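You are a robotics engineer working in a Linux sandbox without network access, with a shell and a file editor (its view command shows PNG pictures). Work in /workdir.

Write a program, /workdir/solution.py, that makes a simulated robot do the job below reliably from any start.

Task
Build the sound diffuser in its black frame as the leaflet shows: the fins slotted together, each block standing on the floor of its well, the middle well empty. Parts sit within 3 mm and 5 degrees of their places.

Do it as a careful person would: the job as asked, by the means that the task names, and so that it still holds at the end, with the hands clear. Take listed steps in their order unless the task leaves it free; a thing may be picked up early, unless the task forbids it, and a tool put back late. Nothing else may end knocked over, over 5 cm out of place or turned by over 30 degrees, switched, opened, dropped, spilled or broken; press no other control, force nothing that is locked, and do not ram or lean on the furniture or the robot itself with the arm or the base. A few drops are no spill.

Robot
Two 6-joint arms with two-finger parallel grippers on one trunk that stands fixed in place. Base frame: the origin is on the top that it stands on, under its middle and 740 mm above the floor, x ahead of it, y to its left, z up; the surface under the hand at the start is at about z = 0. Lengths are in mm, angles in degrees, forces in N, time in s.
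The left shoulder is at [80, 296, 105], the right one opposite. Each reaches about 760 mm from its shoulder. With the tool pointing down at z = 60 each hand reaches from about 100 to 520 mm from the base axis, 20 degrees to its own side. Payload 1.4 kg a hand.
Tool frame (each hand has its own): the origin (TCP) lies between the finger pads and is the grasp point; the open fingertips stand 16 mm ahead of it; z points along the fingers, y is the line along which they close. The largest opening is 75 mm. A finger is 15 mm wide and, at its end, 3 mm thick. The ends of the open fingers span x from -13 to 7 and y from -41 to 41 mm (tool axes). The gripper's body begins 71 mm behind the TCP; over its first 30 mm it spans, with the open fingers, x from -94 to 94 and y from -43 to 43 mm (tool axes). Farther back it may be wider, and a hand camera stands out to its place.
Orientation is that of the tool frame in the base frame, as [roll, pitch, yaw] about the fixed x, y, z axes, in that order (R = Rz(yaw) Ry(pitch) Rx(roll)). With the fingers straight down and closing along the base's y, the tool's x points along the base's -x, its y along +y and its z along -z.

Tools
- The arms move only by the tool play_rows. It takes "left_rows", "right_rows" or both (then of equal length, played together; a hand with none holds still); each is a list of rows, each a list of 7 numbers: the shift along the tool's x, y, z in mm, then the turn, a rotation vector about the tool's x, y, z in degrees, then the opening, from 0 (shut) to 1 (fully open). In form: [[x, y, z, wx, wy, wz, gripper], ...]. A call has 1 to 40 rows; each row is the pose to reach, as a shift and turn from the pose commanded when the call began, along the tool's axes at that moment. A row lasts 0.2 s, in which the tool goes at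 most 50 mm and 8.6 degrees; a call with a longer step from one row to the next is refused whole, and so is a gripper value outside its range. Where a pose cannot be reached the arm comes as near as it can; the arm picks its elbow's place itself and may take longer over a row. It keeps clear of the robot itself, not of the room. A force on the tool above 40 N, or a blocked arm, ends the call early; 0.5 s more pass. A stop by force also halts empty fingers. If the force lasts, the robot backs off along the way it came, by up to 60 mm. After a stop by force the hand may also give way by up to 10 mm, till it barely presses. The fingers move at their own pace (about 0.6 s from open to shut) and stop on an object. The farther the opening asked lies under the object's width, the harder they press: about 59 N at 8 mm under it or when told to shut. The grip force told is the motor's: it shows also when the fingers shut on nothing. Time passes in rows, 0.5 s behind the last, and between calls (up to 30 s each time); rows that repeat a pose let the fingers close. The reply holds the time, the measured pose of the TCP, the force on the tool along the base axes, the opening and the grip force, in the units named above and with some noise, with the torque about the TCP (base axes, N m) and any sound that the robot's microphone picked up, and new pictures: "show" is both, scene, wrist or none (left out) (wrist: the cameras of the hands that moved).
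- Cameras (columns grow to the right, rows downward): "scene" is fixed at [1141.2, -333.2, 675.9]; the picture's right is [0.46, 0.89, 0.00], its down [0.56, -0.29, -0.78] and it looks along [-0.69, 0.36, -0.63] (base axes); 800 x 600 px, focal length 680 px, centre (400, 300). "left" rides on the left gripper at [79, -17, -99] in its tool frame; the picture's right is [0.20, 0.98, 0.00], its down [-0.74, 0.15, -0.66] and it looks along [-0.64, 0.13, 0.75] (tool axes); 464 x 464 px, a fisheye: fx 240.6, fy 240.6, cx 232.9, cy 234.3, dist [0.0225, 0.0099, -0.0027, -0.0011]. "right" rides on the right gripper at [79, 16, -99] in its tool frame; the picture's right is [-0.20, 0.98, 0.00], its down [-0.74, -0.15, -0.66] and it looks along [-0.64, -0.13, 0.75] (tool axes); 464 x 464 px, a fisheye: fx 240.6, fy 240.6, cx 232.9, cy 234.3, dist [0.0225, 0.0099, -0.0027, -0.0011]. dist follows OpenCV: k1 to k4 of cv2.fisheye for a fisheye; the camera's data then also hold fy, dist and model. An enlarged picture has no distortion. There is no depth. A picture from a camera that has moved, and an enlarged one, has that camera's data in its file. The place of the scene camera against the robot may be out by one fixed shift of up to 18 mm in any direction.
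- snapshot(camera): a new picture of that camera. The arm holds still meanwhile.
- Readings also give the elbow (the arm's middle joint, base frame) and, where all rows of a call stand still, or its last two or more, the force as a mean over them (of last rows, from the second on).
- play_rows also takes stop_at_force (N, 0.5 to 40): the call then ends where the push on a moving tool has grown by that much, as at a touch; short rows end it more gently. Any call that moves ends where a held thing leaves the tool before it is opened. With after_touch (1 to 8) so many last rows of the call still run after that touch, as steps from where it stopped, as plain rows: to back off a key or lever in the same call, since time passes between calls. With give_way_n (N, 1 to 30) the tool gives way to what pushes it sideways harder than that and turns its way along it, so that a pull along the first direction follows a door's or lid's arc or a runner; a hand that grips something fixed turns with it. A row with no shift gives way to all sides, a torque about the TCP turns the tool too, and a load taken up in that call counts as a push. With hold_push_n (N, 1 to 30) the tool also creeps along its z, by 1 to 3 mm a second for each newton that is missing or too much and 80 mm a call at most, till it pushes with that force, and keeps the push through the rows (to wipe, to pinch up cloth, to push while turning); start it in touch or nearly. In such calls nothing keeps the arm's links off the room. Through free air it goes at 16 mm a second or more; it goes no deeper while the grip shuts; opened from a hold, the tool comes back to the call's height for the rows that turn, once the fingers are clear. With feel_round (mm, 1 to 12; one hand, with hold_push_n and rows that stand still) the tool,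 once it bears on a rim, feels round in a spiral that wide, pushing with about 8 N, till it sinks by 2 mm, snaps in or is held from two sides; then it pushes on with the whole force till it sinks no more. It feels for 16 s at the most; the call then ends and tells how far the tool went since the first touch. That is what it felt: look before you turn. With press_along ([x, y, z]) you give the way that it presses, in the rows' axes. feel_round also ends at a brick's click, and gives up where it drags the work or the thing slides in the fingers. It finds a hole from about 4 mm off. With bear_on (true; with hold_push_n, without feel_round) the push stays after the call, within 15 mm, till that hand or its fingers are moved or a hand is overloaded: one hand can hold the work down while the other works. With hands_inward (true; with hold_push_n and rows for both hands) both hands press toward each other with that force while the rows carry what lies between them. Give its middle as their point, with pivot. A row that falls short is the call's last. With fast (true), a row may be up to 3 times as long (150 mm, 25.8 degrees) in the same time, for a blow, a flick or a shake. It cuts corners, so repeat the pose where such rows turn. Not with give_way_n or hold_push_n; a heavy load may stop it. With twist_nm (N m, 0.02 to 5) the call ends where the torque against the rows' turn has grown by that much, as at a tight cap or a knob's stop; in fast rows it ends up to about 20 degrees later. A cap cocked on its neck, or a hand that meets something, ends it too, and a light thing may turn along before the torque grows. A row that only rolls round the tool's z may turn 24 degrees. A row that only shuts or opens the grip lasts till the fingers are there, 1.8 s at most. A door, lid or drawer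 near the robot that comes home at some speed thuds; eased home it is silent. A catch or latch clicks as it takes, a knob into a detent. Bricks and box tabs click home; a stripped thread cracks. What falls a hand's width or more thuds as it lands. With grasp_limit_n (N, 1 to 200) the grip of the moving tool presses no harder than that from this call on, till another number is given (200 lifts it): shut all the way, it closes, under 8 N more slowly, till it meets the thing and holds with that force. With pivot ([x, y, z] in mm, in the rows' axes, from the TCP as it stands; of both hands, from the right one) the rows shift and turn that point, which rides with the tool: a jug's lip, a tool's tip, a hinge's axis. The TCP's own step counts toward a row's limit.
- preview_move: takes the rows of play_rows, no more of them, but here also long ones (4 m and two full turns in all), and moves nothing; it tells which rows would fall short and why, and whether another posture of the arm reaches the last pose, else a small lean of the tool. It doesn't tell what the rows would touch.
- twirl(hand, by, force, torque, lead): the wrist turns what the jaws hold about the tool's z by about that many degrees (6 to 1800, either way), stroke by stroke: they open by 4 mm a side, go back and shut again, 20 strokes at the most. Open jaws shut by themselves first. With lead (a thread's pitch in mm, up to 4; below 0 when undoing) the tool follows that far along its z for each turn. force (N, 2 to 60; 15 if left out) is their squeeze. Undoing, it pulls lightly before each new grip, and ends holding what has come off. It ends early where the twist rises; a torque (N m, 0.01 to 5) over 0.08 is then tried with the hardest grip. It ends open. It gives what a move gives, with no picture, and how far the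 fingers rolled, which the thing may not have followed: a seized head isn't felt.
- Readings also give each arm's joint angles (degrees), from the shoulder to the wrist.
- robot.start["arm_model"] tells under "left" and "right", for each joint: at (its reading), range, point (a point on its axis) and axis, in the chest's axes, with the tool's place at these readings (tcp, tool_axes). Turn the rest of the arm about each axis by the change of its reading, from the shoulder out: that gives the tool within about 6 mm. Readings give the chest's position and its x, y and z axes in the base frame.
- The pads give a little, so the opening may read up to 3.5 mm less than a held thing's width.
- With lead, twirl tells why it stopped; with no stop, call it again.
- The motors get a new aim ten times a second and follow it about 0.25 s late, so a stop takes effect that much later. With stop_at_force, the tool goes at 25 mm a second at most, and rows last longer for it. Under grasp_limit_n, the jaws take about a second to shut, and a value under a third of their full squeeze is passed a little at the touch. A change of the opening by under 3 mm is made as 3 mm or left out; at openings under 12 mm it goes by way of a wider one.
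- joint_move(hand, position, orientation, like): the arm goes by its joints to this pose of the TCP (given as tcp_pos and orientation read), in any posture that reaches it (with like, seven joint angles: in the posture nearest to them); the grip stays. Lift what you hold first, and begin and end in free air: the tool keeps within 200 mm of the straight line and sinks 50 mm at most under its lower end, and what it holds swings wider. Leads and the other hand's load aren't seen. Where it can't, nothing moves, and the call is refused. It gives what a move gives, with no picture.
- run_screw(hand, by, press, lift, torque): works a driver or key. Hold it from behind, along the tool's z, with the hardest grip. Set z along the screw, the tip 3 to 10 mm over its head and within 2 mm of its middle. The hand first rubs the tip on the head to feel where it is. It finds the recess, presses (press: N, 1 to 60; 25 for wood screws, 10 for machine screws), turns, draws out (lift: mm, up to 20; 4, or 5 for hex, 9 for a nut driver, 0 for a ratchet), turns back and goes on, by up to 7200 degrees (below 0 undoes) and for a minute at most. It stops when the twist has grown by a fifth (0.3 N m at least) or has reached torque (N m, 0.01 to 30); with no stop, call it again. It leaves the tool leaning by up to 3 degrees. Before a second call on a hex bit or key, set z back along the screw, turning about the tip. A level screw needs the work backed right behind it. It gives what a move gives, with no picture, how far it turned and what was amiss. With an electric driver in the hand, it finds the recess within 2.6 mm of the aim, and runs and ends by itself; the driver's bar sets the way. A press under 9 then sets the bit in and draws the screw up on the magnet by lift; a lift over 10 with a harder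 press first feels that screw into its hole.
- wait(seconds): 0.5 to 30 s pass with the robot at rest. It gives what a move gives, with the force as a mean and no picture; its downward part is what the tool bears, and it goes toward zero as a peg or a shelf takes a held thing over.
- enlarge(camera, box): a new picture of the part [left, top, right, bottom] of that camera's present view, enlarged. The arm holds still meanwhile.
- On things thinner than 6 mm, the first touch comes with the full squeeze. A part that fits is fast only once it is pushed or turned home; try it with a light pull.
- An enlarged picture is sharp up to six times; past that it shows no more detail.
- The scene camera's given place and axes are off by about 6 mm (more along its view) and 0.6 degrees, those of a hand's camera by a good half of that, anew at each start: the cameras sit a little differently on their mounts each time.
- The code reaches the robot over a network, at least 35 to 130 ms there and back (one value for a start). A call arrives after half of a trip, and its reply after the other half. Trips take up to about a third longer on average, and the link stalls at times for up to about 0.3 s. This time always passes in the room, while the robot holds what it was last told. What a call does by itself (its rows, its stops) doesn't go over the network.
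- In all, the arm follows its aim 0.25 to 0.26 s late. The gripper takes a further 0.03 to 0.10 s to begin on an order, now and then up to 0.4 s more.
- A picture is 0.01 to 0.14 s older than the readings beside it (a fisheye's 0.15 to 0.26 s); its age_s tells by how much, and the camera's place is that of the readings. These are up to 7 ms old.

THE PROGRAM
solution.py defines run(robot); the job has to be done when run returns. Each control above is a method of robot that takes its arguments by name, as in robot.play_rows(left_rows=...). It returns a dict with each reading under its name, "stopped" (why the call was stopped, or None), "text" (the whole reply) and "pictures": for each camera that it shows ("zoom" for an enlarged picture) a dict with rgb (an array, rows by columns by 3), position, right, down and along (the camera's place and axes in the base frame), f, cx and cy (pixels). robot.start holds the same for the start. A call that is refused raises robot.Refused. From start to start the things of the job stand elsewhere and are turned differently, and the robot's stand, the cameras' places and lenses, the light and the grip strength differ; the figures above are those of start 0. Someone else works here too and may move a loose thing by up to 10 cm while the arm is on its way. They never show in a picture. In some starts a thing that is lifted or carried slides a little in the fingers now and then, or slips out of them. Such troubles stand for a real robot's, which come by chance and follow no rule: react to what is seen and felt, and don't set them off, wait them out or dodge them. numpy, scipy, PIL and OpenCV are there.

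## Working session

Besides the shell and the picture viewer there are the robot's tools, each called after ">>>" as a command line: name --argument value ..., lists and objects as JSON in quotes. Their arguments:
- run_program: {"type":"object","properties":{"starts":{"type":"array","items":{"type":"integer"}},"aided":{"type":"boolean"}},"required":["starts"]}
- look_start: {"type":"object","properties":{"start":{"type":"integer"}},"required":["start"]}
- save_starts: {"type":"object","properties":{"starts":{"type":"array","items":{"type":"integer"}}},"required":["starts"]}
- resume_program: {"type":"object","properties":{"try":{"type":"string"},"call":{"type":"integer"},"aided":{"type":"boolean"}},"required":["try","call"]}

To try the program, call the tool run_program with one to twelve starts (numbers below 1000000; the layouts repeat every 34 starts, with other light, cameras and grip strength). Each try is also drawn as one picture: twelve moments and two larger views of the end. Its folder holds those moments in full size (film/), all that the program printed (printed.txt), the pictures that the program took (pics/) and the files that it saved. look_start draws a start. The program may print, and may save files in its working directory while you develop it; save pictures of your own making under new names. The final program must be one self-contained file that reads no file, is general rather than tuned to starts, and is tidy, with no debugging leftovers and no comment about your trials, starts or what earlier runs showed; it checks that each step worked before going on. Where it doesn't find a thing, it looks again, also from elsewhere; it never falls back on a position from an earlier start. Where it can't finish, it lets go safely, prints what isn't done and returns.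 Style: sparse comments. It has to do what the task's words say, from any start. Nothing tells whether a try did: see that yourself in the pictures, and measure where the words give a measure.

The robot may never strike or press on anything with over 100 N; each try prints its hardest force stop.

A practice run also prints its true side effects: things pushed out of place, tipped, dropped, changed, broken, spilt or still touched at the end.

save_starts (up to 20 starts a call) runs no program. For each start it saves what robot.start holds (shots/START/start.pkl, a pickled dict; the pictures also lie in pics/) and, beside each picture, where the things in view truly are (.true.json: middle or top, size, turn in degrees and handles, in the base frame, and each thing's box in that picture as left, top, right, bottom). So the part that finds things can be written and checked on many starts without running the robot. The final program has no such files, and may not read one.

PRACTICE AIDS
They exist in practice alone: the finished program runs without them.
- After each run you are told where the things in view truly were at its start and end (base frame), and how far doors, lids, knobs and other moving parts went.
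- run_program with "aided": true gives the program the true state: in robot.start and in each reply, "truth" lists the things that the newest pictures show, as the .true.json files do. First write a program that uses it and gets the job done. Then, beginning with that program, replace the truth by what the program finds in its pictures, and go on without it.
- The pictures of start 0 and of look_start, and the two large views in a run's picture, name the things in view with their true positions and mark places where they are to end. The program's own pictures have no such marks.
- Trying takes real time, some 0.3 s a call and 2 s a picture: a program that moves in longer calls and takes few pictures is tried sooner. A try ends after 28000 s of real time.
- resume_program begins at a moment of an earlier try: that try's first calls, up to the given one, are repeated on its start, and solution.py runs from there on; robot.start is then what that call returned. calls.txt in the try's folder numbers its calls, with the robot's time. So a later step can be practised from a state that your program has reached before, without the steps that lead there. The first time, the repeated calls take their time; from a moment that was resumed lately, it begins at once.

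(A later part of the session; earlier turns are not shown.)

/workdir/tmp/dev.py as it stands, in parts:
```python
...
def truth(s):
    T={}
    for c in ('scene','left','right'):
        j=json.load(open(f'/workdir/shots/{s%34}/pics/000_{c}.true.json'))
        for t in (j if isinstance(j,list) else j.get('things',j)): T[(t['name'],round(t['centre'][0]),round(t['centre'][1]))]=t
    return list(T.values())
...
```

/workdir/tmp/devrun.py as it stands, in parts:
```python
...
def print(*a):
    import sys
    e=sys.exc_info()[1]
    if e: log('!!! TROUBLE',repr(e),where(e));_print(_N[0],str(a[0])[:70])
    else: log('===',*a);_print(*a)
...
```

```bash
cd /workdir && sed -n 937,1020p runs/039_start143/log.txt | cut -c1-150 | sed 's/  */ /g'; sed -n 1071,1110p runs/039_start143/log.txt | cut -c1-150 | sed 's/  */ /g'
```

```text
=== fill_well bamboo [-82. 0. 18.]
#310 t636 play_rows 12 F [ 5.8 -0.1 -1. ] gap 58.1 0.2 
#311 look at [ 293.11 -129.25 68.95]
 fit bamboo q0.86 n72 [ 1.43 0.18 -0.61] [-0.01 -0.03 -0.06]
 fit bamboo? q0.86 n72 [ 1.43 0.18 -0.61] [-0.01 -0.01 -0.06]
#312 t638 play_rows 6 F [0.2 0.9 2.7] gap 58.1 0.0 
 line to [ 293.47 -130.61 26.3 ] miss [0.78 0.12 2.08] [ 0.04 -0.47 0.02]
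#313 t640 play_rows 1 F [0.1 1.3 2.8] gap 35.3 53.1 
#314 t641 play_rows 2 F [ 0.4 1.4 -2.7] gap 35.3 52.7 
 line to [ 294.29 -130.34 52.85] miss [-2.57 -0.8 -1.48] [-0.05 0.3 0.07]
#315 t649 play_rows 35 F [2.5 1.7 1.1] gap 35.3 53.3 
#316 look at [ 404.4 -197.43 153.98]
 fit frame q0.49 n508 [ 1.11 -1.71 0.32] [-0.12 0.02 0.07]
 fit frame? q0.49 n508 [ 1.13 -1.69 0.29] [-0.09 0.03 0.09]
 fit bamboo q0.49 n89 [-1.6 0.19 -1.77] [ 0.45 -0.28 0.89]
 fit bamboo? q0.56 n75 [ 1.53 -0.41 -2.21] [1.29 4.42 0.71]
 REL [ -7.72 -0.33 133.99] [ 1.01 -179.29 -0.31]
#317 t652 play_rows 5 F [3. 2.4 1.6] gap 35.3 52.6 
 line to [ 406.23 -205.2 131.23] miss [-2.4 1.58 -1.03] [-0.64 0.44 0.28]
#318 look at [ 403.86 -204.03 129.8 ]
 fit frame q0.52 n490 [0.33 0.21 0.28] [-0.03 -0.07 -0.06]
 fit frame? q0.52 n485 [0.33 0.2 0.28] [-0.04 -0.06 -0.07]
 fit bamboo q0.51 n75 [0.97 0.04 0.61] [-0.27 1.12 0.71]
 fit bamboo? q0.63 n74 [ 5.61 -1.19 0.55] [0.58 5. 0.46]
 REL [ -6.05 -7.76 110.49] [-173.53 -1.52 2.2 ]
#319 t660 play_rows 32 F [-1.2 -0.4 7. ] gap 35.3 53.3 
 line to [ 410.95 -197.19 78.92] miss [ 1.21 -0.63 7.32] [ 0.1 -0.27 0.08]
#320 look at [ 412.25 -197.79 86.34]
 fit frame q0.55 n417 [ 1.06 -1.28 0.62] [-0.17 -0.09 -0.26]
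 fit frame? q0.55 n416 [ 1.08 -1.39 0.64] [-0.19 -0.1 -0.33]
 fit bamboo q0.54 n47 [-0.46 0.46 0.65] [-0. 0.49 -0.03]
 fit bamboo? q0.59 n47 [1.59 0.03 0.16] [ 0.62 4.16 -0.2 ]
 REL [ 0.39 0.33 67.29] [-126.69 -127.49 -0.05]
#321 t664 play_rows 8 F [ 0. -2.3 -2. ] gap 35.3 53.4 
 line to [ 407.42 -196.78 142.56] miss [-2.6 -1.01 -5.14] [-0.29 1. 0.34]
#322 look at [ 405.2 -197.51 138.46]
 fit frame q0.51 n470 [-0.24 0.22 0.36] [-0.02 -0.08 0.09]
 fit frame? q0.50 n474 [-0.25 0.25 0.37] [-0.01 -0.08 0.11]
 fit bamboo q0.50 n75 [ 1.38 -0.42 0.65] [-0.05 0.29 0.2 ]
 fit bamboo? q0.51 n74 [ 2.47 -0.69 0.66] [0.25 1.4 0.1 ]
 REL [ -5.3 -1.1 119.89] [ 0.64 -178.92 0.65]
#323 t666 play_rows 3 F [2.9 2.5 1.2] gap 35.3 52.4 
 line to [ 405.48 -205. 129.87] miss [-1.71 0.84 -1.96] [-0.15 0.61 0.5 ]
#324 look at [ 403.76 -204.34 127.88]
 fit frame q0.50 n480 [ 0.21 -0.27 0. ] [-0.07 -0.06 -0.1 ]
 fit frame? q0.50 n481 [ 0.21 -0.3 0.01] [-0.08 -0.07 -0.12]
 fit bamboo q0.59 n74 [ 0.32 -0.13 0.44] [-0.12 0.35 -0.11]
 fit bamboo? q0.60 n74 [ 2.55 -0.63 0.07] [0.39 2.83 0.08]
 REL [ -5.71 -8. 109.76] [-173.32 -0.55 1.29]
#325 t674 play_rows 33 F [-5.5 -0.4 10. ] gap 35.3 53.1 
 line to [ 412.33 -196.22 76.02] miss [ 0.75 -0.43 9.74] [-0.3 -0.61 -0.37]
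#326 look at [ 413.08 -196.56 85.76]
 fit frame q0.55 n420 [0.94 0.25 0.16] [ 0.01 -0.05 0.05]
 fit frame? q0.55 n416 [0.94 0.32 0.11] [ 0.03 -0.02 0.09]
 fit bamboo q0.56 n47 [-0.39 -0.01 0.29] [0.02 0.11 0.1 ]
 fit bamboo? q0.57 n47 [ 0.52 -0.17 -0.01] [0.46 2.92 0.06]
 REL [ 1.56 0.92 67.79] [ -1.78 179.42 -0.33]
#327 t678 play_rows 8 F [ 0.8 -0.5 -3.6] gap 35.3 52.4 
 line to [ 407.06 -196.52 141.94] miss [-1.71 -0.83 -5.01] [-0.35 0.76 0.23]
#328 look at [ 405.44 -197.31 136.93]
 fit frame q0.50 n475 [-0.24 -0.53 0.26] [-0.03 -0.03 0.08]
 fit frame? q0.50 n478 [-0.27 -0.49 0.24] [-0. -0.02 0.1 ]
 fit bamboo q0.46 n74 [ 0.11 -0.15 0.39] [ 0.23 0.19 -0.05]
 fit bamboo? q0.51 n74 [ 3.27 -0.79 -0.29] [ 0.42 3.81 -0.09]
 REL [ -5.27 -0.5 118.79] [ 126.84 -126.51 -0.48]
#329 t680 play_rows 3 F [2.4 1.4 0.2] gap 35.3 52.9 
 line to [ 405.57 -205.01 129.52] miss [-1.49 0.95 -0.52] [-0.42 0.7 0.24]
#330 look at [ 404.11 -204.19 128.86]
 fit frame q0.51 n476 [ 0.08 -0.21 -0.02] [-0.02 -0.05 -0.12]
 fit frame? q0.51 n476 [ 0.08 -0.25 -0.02] [-0.03 -0.04 -0.14]
 fit bamboo q0.60 n74 [-0.2 -0.01 0.42] [-0.09 0.32 0. ]
 fit bamboo? q0.63 n73 [ 2.14 -0.48 -0.03] [0.49 3.58 0.22]
 REL [ -5.53 -7.81 111.04] [-173.57 -0.25 1.25]
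#331 t689 play_rows 33 F [-2.5 0.3 8.4] gap 35.3 52.3 
 line to [ 409.15 -198.28 75.74] miss [2.69 1.02 9.8 ] [ 0.34 -0.95 0.09]
#332 look at [ 411.83 -197.37 85.56]
 fit frame q0.55 n415 [ 0.71 -0.68 0.1 ] [-0.18 -0.06 -0.26]
 fit frame? q0.55 n411 [ 0.73 -0.76 0.09] [-0.2 -0.06 -0.31]
 fit bamboo q0.52 n47 [0.21 0.16 0.2 ] [-0.19 0.25 0.03]
 fit bamboo? q0.55 n48 [ 1.51 -0.22 0.01] [0.14 1.6 0.02]
 REL [ 0.53 -0.09 67.97] [-125.29 127.87 -0.27]
#333 t692 play_rows 8 F [-0.4 -1. -5. ] gap 35.3 52.9 
 line to [ 407.05 -196.55 141.7 ] miss [-2.12 1.33 -5.06] [-0.15 0.79 0.49]
!!! TROUBLE Trouble('a bamboo block does not go in') finish:1621 work:1595 g:1731 fill_well:1387 seat_block:1358
=== fill_well bamboo [-82. 0. 18.]
#349 t724 play_rows 8 F [-5.3 -2.3 -3.2] gap 58.1 0.1 
#350 look at [ 313.5 -142.73 111.15]
 fit bamboo q0.71 n77 [-0.01 -0.05 -1.47] [ 0.17 0.04 -0.8 ]
 fit bamboo? q0.71 n77 [-0.03 -0.06 -1.49] [ 0.15 -0. -0.97]
#351 t727 play_rows 6 F [-0.2 0.3 2.8] gap 58.1 0.1 
 line to [ 313.81 -143.69 69.8 ] miss [1.87 1.43 1.72] [ 0.41 -0.46 0.15]
#352 t729 play_rows 1 F [0.4 0.7 3. ] gap 35.3 52.9 
#353 t730 play_rows 2 F [-0.7 0.6 -4.8] gap 35.3 52.8 
 line to [ 315.91 -142.26 96.33] miss [ 0.46 0.04 -2.01] [-0.15 0.26 -0.3 ]
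#354 t734 play_rows 15 F [5.9 2.7 3.2] gap 35.3 53.2 
#355 look at [ 416.06 -197.68 162.19]
 fit frame q0.54 n425 [-0.06 -1.15 0.04] [ 0.04 -0.03 -0.18]
 fit frame? q0.56 n417 [-0.05 -1.18 0.03] [ 0.08 -0.04 -0.2 ]
 fit bamboo q0.50 n76 [-1.29 0.82 1.27] [-1. -0.78 -0.4 ]
 fit bamboo? q0.52 n77 [-1.81 1.08 1.86] [-1.19 -1. -0.45]
 REL [ -4.72 1.3 141.8 ] [ 0.58 178.81 -0.65]
#356 t736 play_rows 6 F [6. 2.3 1.7] gap 35.3 52.5 
 line to [ 415.29 -207.04 131.97] miss [ 1.06 -0.76 -2.05] [-0.12 -0.05 -0.2 ]
#357 look at [ 416.54 -207.52 129.82]
 fit frame q0.50 n459 [ 0.05 0.26 -0.21] [ 0.03 -0.06 0.05]
 fit frame? q0.50 n461 [ 0.06 0.28 -0.2 ] [ 0.03 -0.06 0.06]
 fit bamboo q0.52 n74 [ 0.21 -0.1 -0.57] [-0.43 0.23 -0.23]
 fit bamboo? q0.50 n73 [ 0.22 -0.09 -0.59] [-0.44 0.27 -0.2 ]
 REL [ -2.45 -8.84 109.38] [-173.35 0.55 0.09]
#358 t745 play_rows 32 F [4.3 0.9 8.3] gap 35.3 53.1 
 line to [ 420.47 -198.97 80.69] miss [ 0.58 -1.34 7.72] [ 0.25 -0.3 0.07]
#359 look at [ 421.05 -200.31 88.4 ]
 fit frame q0.52 n534 [ 0.03 -0.07 -0.1 ] [-0.12 -0.03 0.01]
 fit frame? q0.52 n534 [ 0.03 -0.06 -0.1 ] [-0.11 -0.04 0.02]
 fit bamboo q0.39 n58 [ 0.09 -0.5 -0.36] [ 0.16 -0.14 0.05]
 fit bamboo? q0.39 n59 [ 0.03 -0.51 -0.31] [ 0.12 -0.35 -0.01]
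 REL [ 0.89 -1.44 67.69] [-126.97 126.87 0.17]
#360 t748 play_rows 8 F [-4.2 -2.3 -3.6] gap 35.3 53.1 
 line to [ 416.48 -198.12 144.82] miss [-0.1 -0.31 -3.46] [ 0.14 0.46 -0.09]
#361 look at [ 416.42 -198.35 141.48]
 fit frame q0.55 n445 [ 0.13 -0.2 0.25] [-0.02 -0.11 0.04]
 fit frame? q0.55 n446 [ 0.13 -0.2 0.32] [-0.01 -0.14 0.05]
 fit bamboo q0.49 n73 [ 0.29 -0.01 -0.41] [-0.28 0.17 -0.03]
 fit bamboo? q0.49 n73 [ 0.55 -0.1 -0.75] [-0.23 0.31 -0.01]
```

```bash
cd /workdir && grep -n '===\|!!!' runs/039_start146/log.txt | cut -c1-170 | sed 's/  */ /g' | awk '/TROUBLE/{f=1} f' | head -30; ls runs/039_start146/state* | head -30 | tr '\n' ' '
```

```text
793:!!! TROUBLE Trouble('stopped in row 26 (right hand): the held thing left the tool; the commanded pose is now the measured one') fill_well:1387 seat_block:1348 travel:
794:=== saved 273 trouble
842:=== survey missing [] not upright [('bamboo', array([ 502.78, -108.82, 18. ]))] frame [ 473.13 -209.89]
843:=== saved 284 survey
844:=== fill_well bamboo [ 0. -41. 18.]
877:=== release ('bamboo', array([ 466.82, -249.77, 17.09])) [ 0. -41. 18.]
888:=== saved 299 in
889:=== fill_well bamboo [-82. 0. 18.]
890:=== set_aside ('bamboo', array([ 502.64, -108.84, 18. ]))
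891:=== set_aside ('padauk', array([308.25, 23.23, 0. ]))
901:=== put_block ('padauk', array([308.5 , 23.23, 26.52])) [270. -85.46 0. ]
911:=== fill_well bamboo [-82. 0. 18.]
912:=== set_aside ('bamboo', array([ 502.8 , -108.77, 18. ]))
913:=== set_aside ('padauk', array([269.96, -87.45, 0. ]))
923:=== put_block ('padauk', array([269.81, -88.58, 23.87])) [270. -85.39 0. ]
933:=== fill_well bamboo [-82. 0. 18.]
934:=== set_aside ('bamboo', array([ 502.85, -108.75, 18. ]))
935:=== set_aside ('padauk', array([270.43, -85.9 , 0. ]))
945:=== put_block ('padauk', array([269.53, -86.25, 21.69])) [270. -85.35 0. ]
955:=== fill_well bamboo [-82. 0. 18.]
956:=== set_aside ('bamboo', array([ 502.88, -108.73, 18. ]))
957:=== set_aside ('padauk', array([270.51, -86.87, 0. ]))
967:=== put_block ('padauk', array([268.79, -90.35, 23.39])) [270. -85.34 0. ]
977:=== fill_well bamboo [-82. 0. 18.]
978:=== set_aside ('bamboo', array([ 502.9 , -108.72, 18. ]))
979:=== set_aside ('padauk', array([269.93, -86.01, 0. ]))
989:=== put_block ('padauk', array([269.37, -86.82, 23.05])) [270. -85.33 0. ]
999:=== fill_well bamboo [-82. 0. 18.]
1000:=== set_aside ('bamboo', array([ 502.89, -108.77, 18. ]))
1001:=== set_aside ('padauk', array([269.47, -86.7 , 0. ]))
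runs/039_start146/state009.pkl runs/039_start146/state061.pkl runs/039_start146/state085.pkl runs/039_start146/state108.pkl runs/039_start146/state1135.pkl runs/039_start146/state1146.pkl runs/039_start146/state1224.pkl runs/039_start146/state1235.pkl runs/039_start146/state132.pkl runs/039_start146/state1390.pkl runs/039_start146/state1401.pkl runs/039_start146/state1456.pkl runs/039_start146/state1467.pkl runs/039_start146/state155.pkl runs/039_start146/state179.pkl runs/039_start146/state1912.pkl runs/039_start146/state1923.pkl runs/039_start146/state206.pkl runs/039_start146/state221.pkl runs/039_start146/state236.pkl runs/039_start146/state251.pkl runs/039_start146/state266.pkl runs/039_start146/state2709.pkl runs/039_start146/state2720.pkl runs/039_start146/state273.pkl runs/039_start146/state284.pkl runs/039_start146/state2986.pkl runs/039_start146/state299.pkl runs/039_start146/state2997.pkl 
```

```bash
cd /workdir && grep -v "fit\|seek" runs/039_start145/log.txt | cut -c1-170 | sed 's/  */ /g' | head -90; grep -n "long" runs/039_start145/log.txt | head -30 | cut -c1-170 | sed 's/  */ /g'
```

```text
#1 t4 play_rows 0 F [-0.1 0. 0.8] gap 74.9 0.0 
#2 t6 play_rows 7 F [6.3 1.4 4.7] gap 74.9 0.0 
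 line to [ 392.13 -294.35 200. ] miss [-1.25 -0.01 0.89] [ 0. -0.14 -0.04]
#3 t7 joint_move 0 [('hand', 'right'), ('position', [394.8, -295.1, 209.0]), ('orientation', [179.1, 16.799999999999997, 179.70000000000002])] F [-0.2 0.1 -0.7] gap 74.9
#4 t10 play_rows 15 F [ 4.4 -0.2 5.1] gap 74.9 0.2 
#5 look at [ 329.01 -189.55 270.85]
#6 t16 play_rows 7 F [ 0. -1.4 -1.1] gap 74.9 0.0 
#7 look at [307.93 -37.45 323. ]
#8 t20 play_rows 9 F [-0.9 0.8 0.7] gap 74.9 0.0 
#9 look at [518.66 -89.16 252.59]
=== survey missing [] not upright [] frame [541.6 -71.47]
=== saved 9 survey
=== fill_grooves long [ 0. 20.5 18. ]
=== move_frame [ 482.63 -217.92 0. ]
=== set_aside ('maple', array([ 379.22, -148.09, 0. ]))
#10 t30 play_rows 19 F [2.7 0.9 0.5] gap 58.0 0.0 
#11 look at [ 375.44 -149.83 93.31]
#12 t33 play_rows 6 F [2.4 1.5 2.3] gap 58.0 0.1 
 line to [ 377.09 -148.57 53.8 ] miss [-0.62 0.49 -1.21] [-0.01 0.05 0.17]
#13 t34 play_rows 1 F [2.7 0.3 3.8] gap 35.3 54.8 
#14 t35 play_rows 2 F [ 1.6 0.9 -1.7] gap 35.3 54.8 
 line to [ 376.24 -148.41 75.91] miss [-1.55 -0.72 -1.18] [-0.17 0.14 0.08]
=== put_block ('maple', array([ 377.82, -148.12, 23.81])) [150. -87.82 0. ]
#15 t40 play_rows 19 F [0.2 0.4 1.8] gap 34.9 53.4 
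#16 look at [147.56 -90.98 74.28]
#17 t43 play_rows 6 F [ 0.8 -0.4 8.7] gap 34.9 53.9 
 line to [148.02 -92.02 51.06] miss [-0.71 -0.17 4.98] [-0.15 0.28 -0.02]
#18 t44 play_rows 1 F [-0.4 0.7 0.2] gap 51.8 0.1 
#19 t46 play_rows 3 F [ 0.7 0.8 -1.8] gap 51.8 0.0 
 line to [147.08 -92.18 91.54] miss [-0.42 -0.12 0.34] [ 0.01 -0.23 0.26]
=== set_aside ('walnut', array([430.07, 78.27, 0. ]))
#20 t53 play_rows 14 F [-9.1 -7.3 -5.4] gap 58.0 0.1 
#21 look at [427.03 73.95 138.79]
#22 t55 play_rows 6 F [4.6 4.8 1.9] gap 58.0 0.1 
 line to [426.52 74.08 98.86] miss [-0.34 -1.09 -1.66] [-0.13 0.35 -0.09]
#23 t57 play_rows 1 F [4. 5.5 1.5] gap 35.3 55.3 
#24 t58 play_rows 2 F [-7.8 -6.7 -5.3] gap 35.3 54.9 
 line to [426.1 73.39 122.1 ] miss [-2.22 -1.96 -2.81] [-0.42 0.47 -0.01]
=== put_block ('walnut', array([426.06, 76.73, 22.13])) [375. 122.89 0. ]
#25 t60 play_rows 6 F [4.2 5.2 2.5] gap 35.3 55.1 
#26 look at [369.36 113.72 114.45]
#27 t63 play_rows 6 F [3.8 4.2 3.3] gap 35.3 55.1 
 line to [370.71 117.04 93.59] miss [-0.88 -0.79 3.48] [0.04 0.08 0.19]
#28 t64 play_rows 1 F [ 0.4 -0.7 -0.3] gap 52.6 0.1 
#29 t66 play_rows 3 F [-4.8 -5.8 -3.1] gap 52.6 0.1 
 line to [369.53 116.21 132.08] miss [-0.15 -0.85 0.65] [-0.01 -0.19 -0.2 ]
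#30 t70 play_rows 17 F [11.9 4.1 3.2] gap 30.2 0.1 
#31 look at [ 544.05 -135.79 80.61]
#32 t73 play_rows 6 F [8.5 2.3 1.3] gap 30.2 0.1 
 line to [ 543.29 -136.74 40.09] miss [0.86 0.48 1.47] [ 0.06 -0.19 -0.21]
#33 t74 play_rows 1 F [4.3 2.4 1. ] gap 11.9 54.7 
#34 t79 play_rows 22 F [ 4.9 2.7 -0.1] gap 11.9 54.8 
 line to [ 463.45 -289.99 39.46] miss [6.97 7.26 1.81] [ 0.21 -1.57 1.21]
#35 t81 play_rows 1 F [-0.1 -1.1 -0.3] gap 25.9 0.1 
#36 t82 play_rows 4 F [-0.5 -0.3 -2.9] gap 25.9 0.0 
 line to [ 470.67 -282.85 100.97] miss [-1.34 0.17 -1.21] [-0.03 0.25 -0.02]
#37 look at [ 469.41 -282.64 99.77]
=== draw_fin ('long', array([757.36, 43.59, 5. ]))
#38 t87 play_rows 15 F [-4.8 -3.1 0.8] gap 22.7 0.1 
#39 look at [629.42 40.33 61.67]
#40 t90 play_rows 6 F [-9.3 -6.9 -0.8] gap 22.7 0.1 
 line to [642.12 40.75 41.66] miss [-1.05 3.9 2.43] [ 0.27 -0.25 0.24]
#41 t92 play_rows 7 F [-7. -4.3 -0.7] gap 22.7 0.0 
 line to [653.12 40.75 36.66] miss [ 0. -0.34 0.99] [ 0.36 -0.36 -0.38]
 crept miss [ 0. -0.34 0.99] [ 0.36 -0.36 -0.38] stretch 6.8
#42 t93 play_rows 1 F [-4.6 -2.3 0. ] gap 3.2 55.3 
#43 t97 play_rows 17 F [ 6.7 4.1 -0.5] gap 3.2 55.5 
 line to [610.06 41.71 95.62] miss [ -0.4 -3.9 -12.44] [-1.18 1.47 -0.14]
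=== stand_fin ('long', array([713.08, 37.62, 47.42])) [ 485.5 -341.53 0. ]
#44 t102 play_rows 21 F [-1. 1.6 3.3] gap 3.2 54.7 
#45 t104 play_rows 7 F [-0.5 -0.5 3.4] gap 3.2 54.6 
 line to [ 382.51 -327.83 33.9 ] miss [ 3.54 -1.83 2.57] [-0.07 -1.02 -0.39]
#46 t105 play_rows 1 F [-0.4 -0.5 0.9] gap 13.0 0.0 
=== grip_middle ('long', array([ 489.55, -344.11, 0. ])) [ 0. 20.5 18. ]
#47 t109 play_rows 18 F [-8.7 1.4 -1.6] gap 13.0 0.1 
 line to [ 485.58 -343.58 36.8 ] miss [-1.44 0.13 0.33] [0.25 0.2 0.13]
#48 t110 play_rows 1 F [-3.1 0.1 0.5] gap 2.9 54.9 
#49 look at [ 484.52 -342.6 37.63]
#50 t113 play_rows 2 F [-4. -0.5 -3.5] gap 2.9 54.5 
 line to [ 484.85 -342.71 68.15] miss [-0.59 0.17 -1.16] [0.07 0.51 0.11]
#51 t115 play_rows 7 F [-4. -0.9 -3.1] gap 2.9 55.0 
#52 look at [ 488.34 -194.78 91.21]
 REL near [ 6.42 3.52 29.27] far [ 6.01 3.87 42.26] roll 0.71
#53 t118 play_rows 7 F [5.1 1.2 1.5] gap 2.9 54.7 
 line to [ 484.52 -196.96 66.43] miss [-0.23 -0.08 0.87] [-0. 0.04 0.04]
#54 look at [ 484.29 -197.04 67.31]
 REL near [1.88 0.38 7.46] far [ 1.61 0.38 18.21] roll -0.0
#55 t122 play_rows 14 F [-0.7 -0.1 5.1] gap 2.9 54.9 
 line to [ 483.54 -197.02 45.66] miss [-0.16 1.02 10.09] [-0.06 -0.64 0.11]
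#56 look at [ 483.4 -195.98 55.75]
68:=== fill_grooves long [ 0. 20.5 18. ]
125:=== draw_fin ('long', array([757.36, 43.59, 5. ]))
129: fit long q0.27 n33 [-0.17 -0.06 0.15] [ 0.03 0.03 -0.16]
138:=== stand_fin ('long', array([713.08, 37.62, 47.42])) [ 485.5 -341.53 0. ]
143:=== grip_middle ('long', array([ 489.55, -344.11, 0. ])) [ 0. 20.5 18. ]
150: seek long True 48 48 49 61 61 61 61 51 51 49 49 from [ 1.33 0. 37.97] to [ 2.91 0.12 36.79] [ -0.04 -169.9 0.4 ]
157: fit long q0.66 n150 [-0.12 0.07 0.09] [ 0.08 0.04 -0.11]
158: fit long? q0.67 n150 [-0.13 0.08 0.15] [ 0.07 0.02 -0.11]
165: fit long q0.67 n149 [-0.07 0. 0.02] [-0.03 0.04 -0.08]
166: fit long? q0.66 n150 [-0.08 0. 0.01] [-0.02 0.06 -0.09]
173: fit long q0.66 n150 [-0.07 0.07 -0. ] [ 0.02 0.07 -0.09]
174: fit long? q0.66 n151 [-0.1 0.07 -0.03] [ 0.03 0.12 -0.1 ]
176:=== release ('long', array([ 487.19, -197.04, 19.87])) [ 0. 20.5 18. ]
185: fit long q0.69 n157 [-0.2 0.36 0.44] [ 0.28 0.07 -0.02]
186: fit long? q0.69 n157 [-0.33 0.4 0.66] [ 0.29 0.25 -0.04]
188:=== fill_grooves long [ 0. -20.5 18. ]
189:=== draw_fin ('long', array([757.42, 80.92, 5. ]))
193: fit long q0.25 n23 [-0.12 0.23 0. ] [-0.01 0.01 -0.29]
194:!!! TROUBLE Trouble('a long part is not where it was') g:1731 fill_grooves:1554 g:1731 draw_fin:1484 check_part:1218
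259: seek long False 11 11 11 13 15 16 16 19 20 20 20 21 14 16 17 17 17 20 20 18 18 22 22 16 from [-90. 57. 5.] to [-90. 57. 5.] [0. 0. 0.]
260: seek long False 10 from [ 485.55 -341.19 0. ] to [ 485.55 -341.19 0. ] [ 0. 0. -7.57]
281: seek long False 0 0 0 0 0 0 0 0 0 0 0 0 0 0 0 0 0 0 0 0 0 0 0 0 from [-90. 57. 5.] to [-90. 57. 5.] [0. 0. 0.]
282: seek long False 2 from [ 484.95 -341.13 0. ] to [ 484.95 -341.13 0. ] [ 0. 0. -7.64]
304: seek long False 0 0 0 0 0 0 0 0 0 0 0 0 9 10 14 12 12 12 18 17 0 0 0 0 from [-90. 57. 5.] to [-90. 57. 5.] [0. 0. 0.]
305: seek long False 0 from [ 485.27 -341.17 0. ] to [ 485.27 -341.17 0. ] [ 0. 0. -7.61]
306:=== survey missing ['long'] not upright [] frame [ 484.16 -217.86]
308:=== find_stray long
319: seek long False 2 from [ 0. -20.5 18. ] to [ 0. -20.5 18. ] [0. 0. 0.]
320:!!! TROUBLE Trouble('no long part is to be seen') finish:1621 work:1594
386: seek long False 11 10 11 13 15 16 17 18 21 19 19 21 13 17 15 16 17 20 20 17 17 21 21 17 from [-90. 57. 5.] to [-90. 57. 5.] [0. 0. 0.]
```

```bash
cd /workdir && ls runs/039_start145/v0[4-7]*.jpg | tr '\n' ' '; python - <<'E'
exec(open('tmp/dev.py').read())
for t in truth(9):
    if 'fin' in t['name'] or 'leaf' in t['name'] or 'rack' in t['name']: print(t)
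E
ls runs/039_start145/pics | head -40 | tr '\n' ' '
```

```text
runs/039_start145/v049.jpg runs/039_start145/v052.jpg runs/039_start145/v054.jpg runs/039_start145/v056.jpg runs/039_start145/v060.jpg runs/039_start145/v062.jpg runs/039_start145/v068.jpg runs/039_start145/v070.jpg runs/039_start145/v072.jpg runs/039_start145/v074.jpg runs/039_start145/v076.jpg runs/039_start145/v078.jpg {'name': 'long fin', 'centre': [760.0, 35.0, 22.0], 'size': [210.0, 4.0, 34.0], 'yaw': 0.0, 'tilt': 7, 'foot_top_z': [5.0, 39.0], 'box': [409, 266, 452, 333]}
{'name': 'long fin', 'centre': [761.0, 77.0, 25.0], 'size': [210.0, 4.0, 34.0], 'yaw': 0.0, 'tilt': 10, 'foot_top_z': [2.0, 47.0], 'box': [437, 259, 470, 303]}
{'name': 'short fin', 'centre': [760.0, -115.0, 22.0], 'size': [128.0, 4.0, 34.0], 'yaw': 0.0, 'tilt': 0, 'foot_top_z': [5.0, 39.0]}
{'name': 'short fin', 'centre': [760.0, -77.0, 22.0], 'size': [128.0, 4.0, 34.0], 'yaw': 0.0, 'tilt': 0, 'foot_top_z': [5.0, 39.0]}
{'name': 'short fin', 'centre': [760.0, -39.0, 22.0], 'size': [128.0, 4.0, 34.0], 'yaw': 0.0, 'tilt': 0, 'foot_top_z': [5.0, 39.0]}
{'name': 'short fin', 'centre': [760.0, -1.0, 22.0], 'size': [128.0, 4.0, 34.0], 'yaw': 0.0, 'tilt': 0, 'foot_top_z': [5.0, 39.0], 'box': [418, 282, 430, 299]}
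000_left.json 000_left.png 000_right.json 000_right.png 000_scene.json 000_scene.png 006_right.json 006_right.png 009_right.json 009_right.png 012_right.json 012_right.png 015_right.json 015_right.png 021_right.json 021_right.png 028_right.json 028_right.png 034_right.json 034_right.png 041_right.json 041_right.png 048_right.json 048_right.png 051_right.json 051_right.png 064_right.json 064_right.png 067_right.json 067_right.png 070_right.json 070_right.png 073_right.json 073_right.png 077_right.json 077_right.png 080_right.json 080_right.png 081_scene.json 081_scene.png 
```

```bash
cd /workdir && python - <<'E'
import cv2,numpy as np
P='runs/039_start145/'
a=cv2.imread(P+'v039.jpg');b=cv2.imread(P+'v062.jpg');c=cv2.imread(P+'pics/081_scene.png');d=cv2.imread(P+'v009.jpg')
c=cv2.resize(c[220:380,340:540],(928,742),interpolation=cv2.INTER_CUBIC);c=np.pad(c,((0,928-742),(0,0),(0,0)))
im=np.vstack([np.hstack([a,b]),np.hstack([c,d])]);cv2.imwrite('tmp/a.jpg',cv2.resize(im,None,fx=.85,fy=.85))
E
```

```text
(no output)
```

View /workdir/tmp/a.jpg

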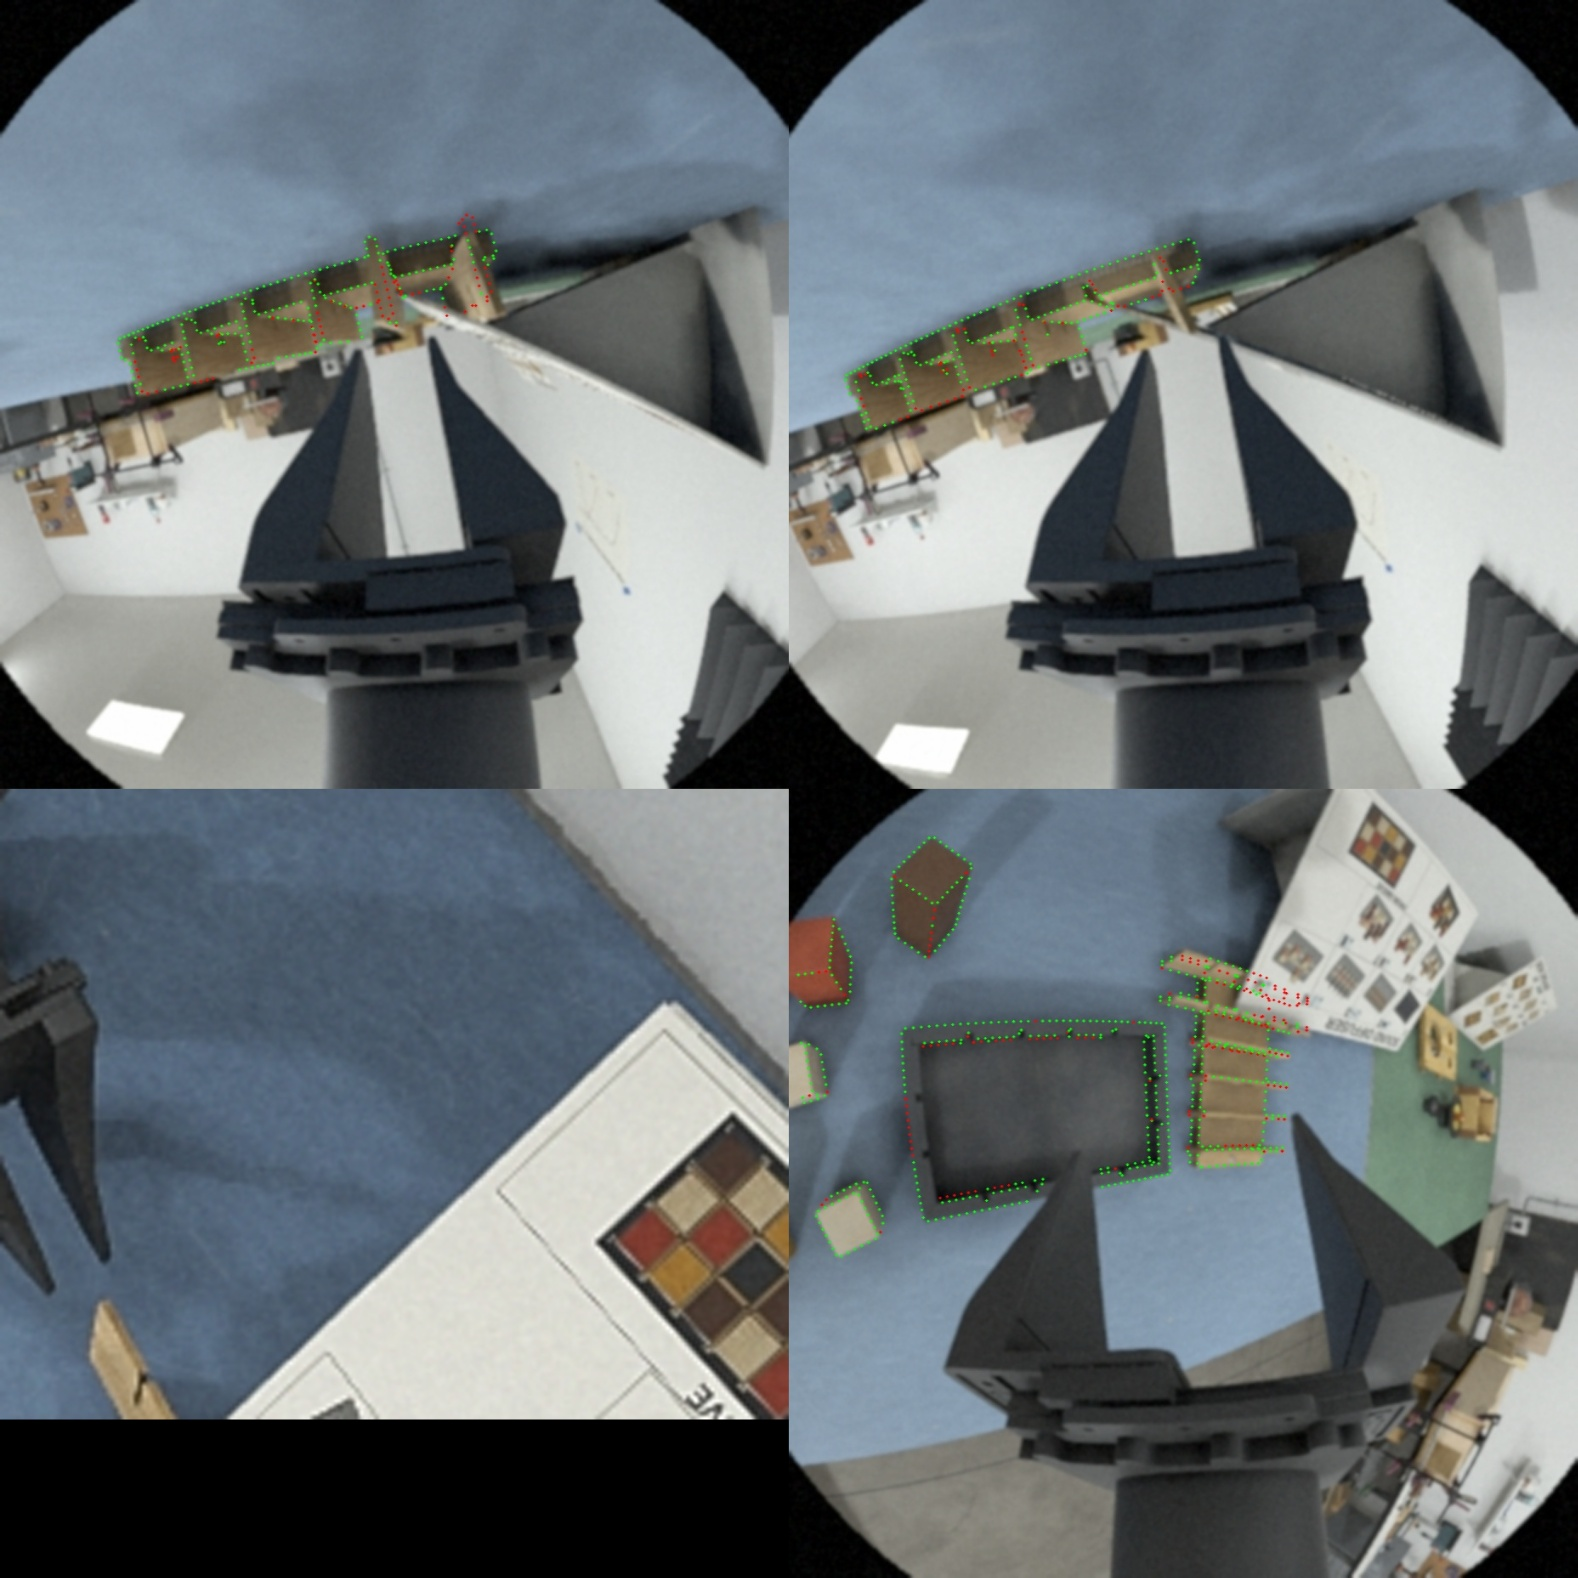

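```bash
cd /workdir && for d in runs/03[1-9]_start*; do [ -f $d/log.txt ] || continue; n=$(grep -c "held thing left" $d/log.txt); t=$(grep "!!! TROUBLE" $d/log.txt | sed "s/!!! TROUBLE Trouble('//; s/').*//; s/stopped in row.*left the tool.*/SLIP/" | cut -c1-32 | head -5 | tr '\n' ';'); u=$(grep "survey missing" $d/log.txt | grep -v "missing \[\] not upright \[\]" | head -2 | sed 's/=== survey//; s/array//g; s/  */ /g' | cut -c1-100| tr '\n' ' '); [ -n "$t" ] && echo "${d#runs/}: $t $u"; done; ls -d runs/03[1-9]_start* | wc -l
```

```text
031_start0: !!! TROUBLE SLIP;!!! TROUBLE SLIP;!!! TROUBLE SLIP; 
031_start1: !!! TROUBLE the fingers missed w;!!! TROUBLE a fin is not where i;!!! TROUBLE a fin is not where i; 
031_start2: !!! TROUBLE the fingers missed w;!!! TROUBLE a fin is not where i;!!! TROUBLE a fin is not where i; 
031_start3: !!! TROUBLE SLIP;!!! TROUBLE the frame is not whe;  missing [] not upright [('padauk', ([246.82, -85.63, 18. ]))] frame [ 475.69 -209.63] 
031_start4: !!! TROUBLE SLIP;!!! TROUBLE the frame is not whe;!!! TROUBLE the frame is not whe;  missing ['walnut'] not upright [] frame [ 482.24 -215.22]  missing ['walnut'] not upright [('walnut', ([538.57, -8.24, 191.18]))] frame [ 482.27 -215.02] 
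031_start5: !!! TROUBLE a maple block is not;!!! TROUBLE no maple part is to ;  missing ['maple'] not upright [] frame [ 485.38 -215.36] 
031_start7: !!! TROUBLE the fingers missed w;!!! TROUBLE a fin is not where i;!!! TROUBLE a fin is not where i; 
035_start1: !!! TROUBLE the frame is not whe;!!! TROUBLE SLIP;!!! TROUBLE SLIP;!!! TROUBLE a fin is not where i;!!! TROUBLE a fin is not where i;  missing [] not upright [('long', ([534.44, -68.68, 225.77]))] frame [ 560.56 -266.69]  missing ['padauk'] not upright [('bamboo', ([289.09, -38.38, 18. ]))] frame [ 505.05 -221.99] 
035_start2: !!! TROUBLE SLIP;  missing ['long'] not upright [] frame [ 483.47 -208.84] 
035_start7: !!! TROUBLE a maple block is not;!!! TROUBLE SLIP;!!! TROUBLE SLIP;!!! TROUBLE a fin is not where i;!!! TROUBLE a fin is out of reac; 
036_start1: !!! TROUBLE a place is out of re;!!! TROUBLE a place is out of re;!!! TROUBLE a place is out of re; 
036_start7: !!! TROUBLE a place is out of re;!!! TROUBLE a place is out of re;!!! TROUBLE a place is out of re; 
037_start1: !!! TROUBLE the frame is not whe;!!! TROUBLE the frame is not whe;!!! TROUBLE the frame is not whe;  missing [] not upright [('short', ([522.24, -56.54, 238.06]))] frame [ 497.14 -212.75]  missing [] not upright [('short', ([521.59, -56.49, 235.25]))] frame [ 496.96 -211.86] 
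037_start41: !!! TROUBLE a fin is out of reac;!!! TROUBLE a fin is out of reac;!!! TROUBLE a fin is out of reac; 
037_start7: !!! TROUBLE a fin does not go in;!!! TROUBLE SLIP;  missing [] not upright [('short', ([522.11, -58.8 , 236.71]))] frame [ 499.08 -209.54]  missing ['short'] not upright [] frame [ 499.16 -210.3 ] 
038_start122: a fin does not go in;  missing [] not upright [('short', ([233.49, 37.63, 221.9 ]))] frame [ 480.55 -212.29] 
038_start124: a maple part is not where it was; 
038_start125: a fin does not go in;a walnut block does not go in;a walnut block does not go in;a walnut block does not go in;  missing [] not upright [('long', ([538.24, -68.79, 225.93]))] frame [ 469.67 -203.18]  missing [] not upright [('walnut', ([523.46, -3.73, 211.56]))] frame [ 471.04 -203.2 ] 
038_start126: a fin does not go in;  missing [] not upright [('short', ([534.57, -70.06, 223.43]))] frame [ 476.28 -215.25] 
038_start130: the frame is not where it was;  missing [] not upright [('maple', ([536.15, -52.4 , 215.1 ]))] frame [ 461.87 -206.24] 
038_start131: SLIP;the frame is not where it was; 
038_start132: a maple part is not where it was; 
038_start134: a walnut block does not go in;a walnut block does not go in;  missing [] not upright [('walnut', ([526.53, -6.96, 217.71]))] frame [ 497.81 -216.86]  missing [] not upright [('walnut', ([522.23, 0.32, 210.15]))] frame [ 497.76 -217.09] 
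039_start138: a maple part is not where it was;SLIP;the frame is not where it was; 
039_start139: SLIP; 
039_start143: a maple part is not where it was;SLIP;a bamboo block does not go in;a bamboo block does not go in;a bamboo block does not go in;  missing [] not upright [('bamboo', ([ 293.15, -130.78, 18. ]))] frame [ 500.41 -211.24]  missing [] not upright [('bamboo', ([527.11, -88.02, 240.78]))] frame [ 500.74 -211.35] 
039_start145: a long part is not where it was;no long part is to be seen;no long part is to be seen;no long part is to be seen;no long part is to be seen;  missing ['long'] not upright [] frame [ 484.16 -217.86]  missing ['long'] not upright [] frame [ 484.41 -217.88] 
039_start146: SLIP;SLIP;SLIP;SLIP;SLIP;  missing [] not upright [('bamboo', ([ 502.78, -108.82, 18. ]))] frame [ 473.13 -209.89]  missing [] not upright [('bamboo', ([ 503.58, -107.96, 18. ])), ('padauk', ([ 153.43, -109.19, 18.  
039_start147: the frame is not where it was; 
039_start149: something is in the way;SLIP;no long part is to be seen;no long part is to be seen;no long part is to be seen;  missing [] not upright [('long', ([584.19, -57. , 168.76])), ('walnut', ([324.83, 77.01, 18. ]))] f  missing ['long'] not upright [] frame [ 477.12 -230.65] 
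039_start150: something is in the way;the arm fell short;the arm fell short;no short part is to be seen;no short part is to be seen;  missing [] not upright [('long', ([582.58, -58.44, 165.96]))] frame [ 424.96 -276.98]  missing [] not upright [('short', ([558.09, -58.07, 198.21]))] frame [ 461.56 -219.99] 
47
```

```bash
cd /workdir && cat src/view.py | sed -n 60,229p
```

```text
        for s, solid in enumerate(solids):
            to = solid.corners - o
            to /= np.linalg.norm(to, axis=1, keepdims=True)
            mid = to.mean(0)
            idx = np.nonzero(local @ mid >= (to @ mid).min() - 1e-9 if (to @ mid).min() > 0 else best > 0)[0]
            if not len(idx):
                continue
            slope = local[idx] @ solid.n.T + 1e-12
            t = (solid.d - solid.n @ o) / slope
            enter = np.where(slope < 0, t, -1e9)
            face, near = enter.argmax(1), enter.max(1)
            ok = (near < np.where(slope > 0, t, 1e9).min(1)) & (near > 0) & (near < best[idx])
            idx, face = idx[ok], face[ok]
            best[idx], hit[idx] = near[ok], (b, s)
            n = solid.n[face] @ T[:3, :3].T
            plane[idx] = np.column_stack([n, solid.d[face] + n @ T[:3, 3]])
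    return hit, best, plane


class Edges:
    """Points on the visible edges of some bodies, and how much the picture looks like an edge beside each."""

    def __init__(self, view, bodies, wanted, reach, spacing=4.0):
        P, along, owner = [], [], []
        for b in wanted:
            T, solids, _ = bodies[b]
            E = apply(T, np.concatenate([s.edges for s in solids]))
            which = np.concatenate([[i] * len(s.edges) for i, s in enumerate(solids)])
            d = E[:, 1] - E[:, 0]
            px = np.linalg.norm(np.diff(view.project(E), axis=1)[:, 0], axis=1)
            count = np.minimum(px / spacing, np.linalg.norm(d, axis=1) / 1.5).astype(int)
            k = np.repeat(np.arange(len(E)), count)
            at = (np.arange(len(k)) - np.repeat(np.cumsum(count) - count, count) + 0.5) / count[k]
            P.append(E[k, 0] + d[k] * at[:, None])
            along.append(d[k] / np.linalg.norm(d[k], axis=1, keepdims=True))
            owner.append(np.column_stack([np.full(len(k), b), which[k]]))
        P, along, owner = map(np.concatenate, (P, along, owner))
        uv = view.project(P)
        keep = view.shows(uv, 5)
        P, along, owner, uv = P[keep], along[keep], owner[keep], uv[keep]
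        t = view.project(P + 0.1 * along) - uv
        t /= np.linalg.norm(t, axis=1, keepdims=True) + 1e-12
        n = np.column_stack([-t[:, 1], t[:, 0]])
        material = np.array([MATERIALS.index(m) for _, _, m in bodies] + [0])
        (h0, _, f0), (h1, _, f1) = (cast(view.T[:3, 3], view.rays(uv + s * n), bodies) for s in (-1.6, 1.6))
        m0, m1 = material[h0[:, 0]], material[h1[:, 0]]
        own = [(h == owner).all(1) & (np.abs((f[:, :3] * P).sum(1) - f[:, 3]) < 0.01) for h, f in ((h0, f0), (h1, f1))]
        alike = (m0 == m1) & ((f0[:, :3] * f1[:, :3]).sum(1) > 0.9)
        keep = (own[0] | own[1]) & ~alike & (np.maximum(m0, m1) < MATERIALS.index('hand'))
        self.P, self.body, self.uv, self.n = P[keep], owner[keep, 0], uv[keep], n[keep]
        self.outline = (m0 != m1)[keep]
        self.reach = reach
        self.slope = np.stack([((view.project(self.P + 0.05 * e) - self.uv) * self.n).sum(1) / 0.05 for e in np.eye(3)], 1)
        self.score = self.offset = np.zeros((0, 2 * reach + 1))
        if keep.any():
            self.measure(view, t[keep], (TONES[m1] - TONES[m0])[keep])

    def measure(self, view, t, step):
        s = np.arange(-self.reach - 3, self.reach + 4)
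        line = self.uv[:, None] + s[:, None] * self.n[:, None]
        rgb = np.mean([view.sample(line + k * t[:, None]) for k in (-2, -1, 0, 1, 2)], 0)
        rise = np.linalg.norm(rgb[:, 2:] - rgb[:, :-2], axis=2)
        a, b, c = rise[:, 1:-3], rise[:, 2:-2], rise[:, 3:-1]
        peak = (b > a) & (b >= c) & view.shows(line[:, 3:-3])
        self.offset = s[3:-3] + np.where(peak, 0.5 * (a - c) / np.minimum(a - 2 * b + c, -1e-6), 0)
        tone = tones(rgb)
        change = (tone[:, 5:-1] - tone[:, 1:-5]) * (0.45, 1, 1.5)
        want = step * (0.45, 1, 1.5)
        match = (change * want[:, None]).sum(2) / ((want ** 2).sum(1)[:, None] + 1e-6)
        contrast = b / (rgb[:, 3:-3].mean(2) + 25)
        self.score = peak * np.where(self.outline[:, None], np.clip(match * 1.5, 0, 1) * contrast / (contrast + 0.05),
                                     0.6 * contrast ** 2 / (contrast ** 2 + 0.12 ** 2))

    def nearest(self, expect, width):
        """The best edge near the expected offsets: its offset and its weight."""
        w = self.score * np.exp(-0.5 * ((self.offset - expect[:, None]) / np.reshape(width, (-1, 1))) ** 2)
        k = w.argmax(1)
        rows = np.arange(len(k))
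        return self.offset[rows, k], w[rows, k]

    def shifts(self):
        """Pixels across each edge for a twist (mm, radians about the base origin) of its body."""
        return np.column_stack([self.slope, np.cross(self.P, self.slope)])


def twist(d):
    return pose(Rotation.from_rotvec(d[3:]).as_matrix(), d[:3])


def about(p):
    """Maps a twist about the point p to the same twist about the base origin."""
    A = np.eye(6)
    A[:3, 3:] = np.cross(p, np.eye(3)).T
    return A


def spread(T, mm, degrees):
    """Covariance of a twist about the base origin, from sigmas along the axes of the pose T."""
    A = about(T[:3, 3]) @ np.kron(np.eye(2), T[:3, :3])
    return A @ np.diag(np.r_[np.ones(3) * mm, np.ones(3) * np.radians(degrees)] ** 2 + 1e-12) @ A.T


def search(edges, J, start, root, rng):
    """Best parameters for edges that lie J.z off, by a population that narrows down on the picture's edges."""
    reach = edges.reach
    pick = rng.permutation(len(J))[:350]
    J, score = J[pick], np.pad(edges.score[pick], ((0, 0), (1, 1)))
    rows = np.arange(len(J))[:, None]
    Z = start + rng.standard_normal((1500, J.shape[1])) @ root.T
    width = max(reach / 8, 1.5)
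    while True:
        table = np.zeros_like(score)
        for k in range(-int(2 * width), int(2 * width) + 1):
            table = np.maximum(table, np.roll(score, k, 1) * math.exp(-0.5 * (k / width) ** 2))
        table[:, [0, -1]] = 0
        for _ in range(2):
            at = np.clip(np.rint(J @ Z.T).astype(int) + reach + 1, 0, 2 * reach + 2)
            value = table[rows, at].mean(0) - 0.002 * (Z ** 2).sum(1)
            Z = Z[np.argsort(-value)[:60]]
            step = np.linalg.cholesky(np.linalg.inv(J.T @ J / len(J) / (0.7 * width) ** 2 + 4 * np.linalg.inv(root @ root.T)))
            Z = np.vstack([Z, np.repeat(Z, 14, 0) + rng.standard_normal((840, J.shape[1])) @ step.T])
        if width <= 1.5:
            return Z[:60]
        width = max(width / 1.6, 1.5)


def settle(edges, J, z, base, widths):
    """Weighted least squares on the nearest edges; z is whitened, so its prior is the unit ball."""
    for width in widths:
        offset, w = edges.nearest(J @ (z - base), width)
        w = w * min(1.0, 120 / (w.sum() + 1e-9)) / (0.8 * width) ** 2
        info = (J.T * w) @ J
        z = np.linalg.solve(info + np.eye(len(z)), (J.T * w) @ (offset + J @ base))
    return z, info, edges.nearest(J @ (z - base), 1.2)[1]


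class Fit:
    """The rigid move D of the wanted bodies that lays their edges on those of the picture."""

    def __init__(self, view, bodies, wanted, cov):
        rng = np.random.default_rng(0)
        pivot = np.mean([bodies[b][0][:3, 3] for b in wanted], 0)
        back = np.linalg.inv(about(pivot))
        L = np.linalg.cholesky(back @ cov @ back.T + 1e-10 * np.eye(6))
        z, root = np.zeros(6), 1.4 * np.eye(6)
        self.D, self.quality, self.count = np.eye(4), 0.0, 0
        edges = Edges(view, bodies, wanted, 1)
        for turn in range(4):
            if len(edges.P) < 8:
                return
            J = edges.shifts() @ about(pivot) @ L
            reach = int(np.clip(2.6 * np.percentile(np.linalg.norm(J @ root, axis=1), 75), 4, 70))
            moved = [(self.D @ T if b in wanted else T, s, m) for b, (T, s, m) in enumerate(bodies)]
            edges = Edges(view, moved, wanted, reach)
            if len(edges.P) < 8:
                return
            J, base = edges.shifts() @ about(pivot) @ L, z
            starts = [z]
            if reach > 5:
                starts += list(base + search(edges, J, np.zeros(6), root, rng)[:48:6])
            tries = [settle(edges, J, s, base, (2.5, 1.8, 1.2, 1.0)) for s in starts]
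            z, info, w = max(tries, key=lambda t: t[2].mean() - 0.002 * t[0] @ t[0])
            self.D = pose(None, pivot) @ twist(L @ z) @ pose(None, -pivot)
            moved_px = np.abs(J @ (z - base)).mean()
            root = np.linalg.cholesky(np.linalg.inv(J.T @ J / len(J) / (0.5 + 0.08 * moved_px) ** 2 + np.eye(6)))
            if moved_px < 1.0 and reach < 12:
                break
        self.quality, self.count = float(w.mean()) * (len(w) >= 12), len(w)
        W = np.linalg.inv(about(pivot) @ L)
        self.info, self.pull = W.T @ info @ W, W.T @ z
```

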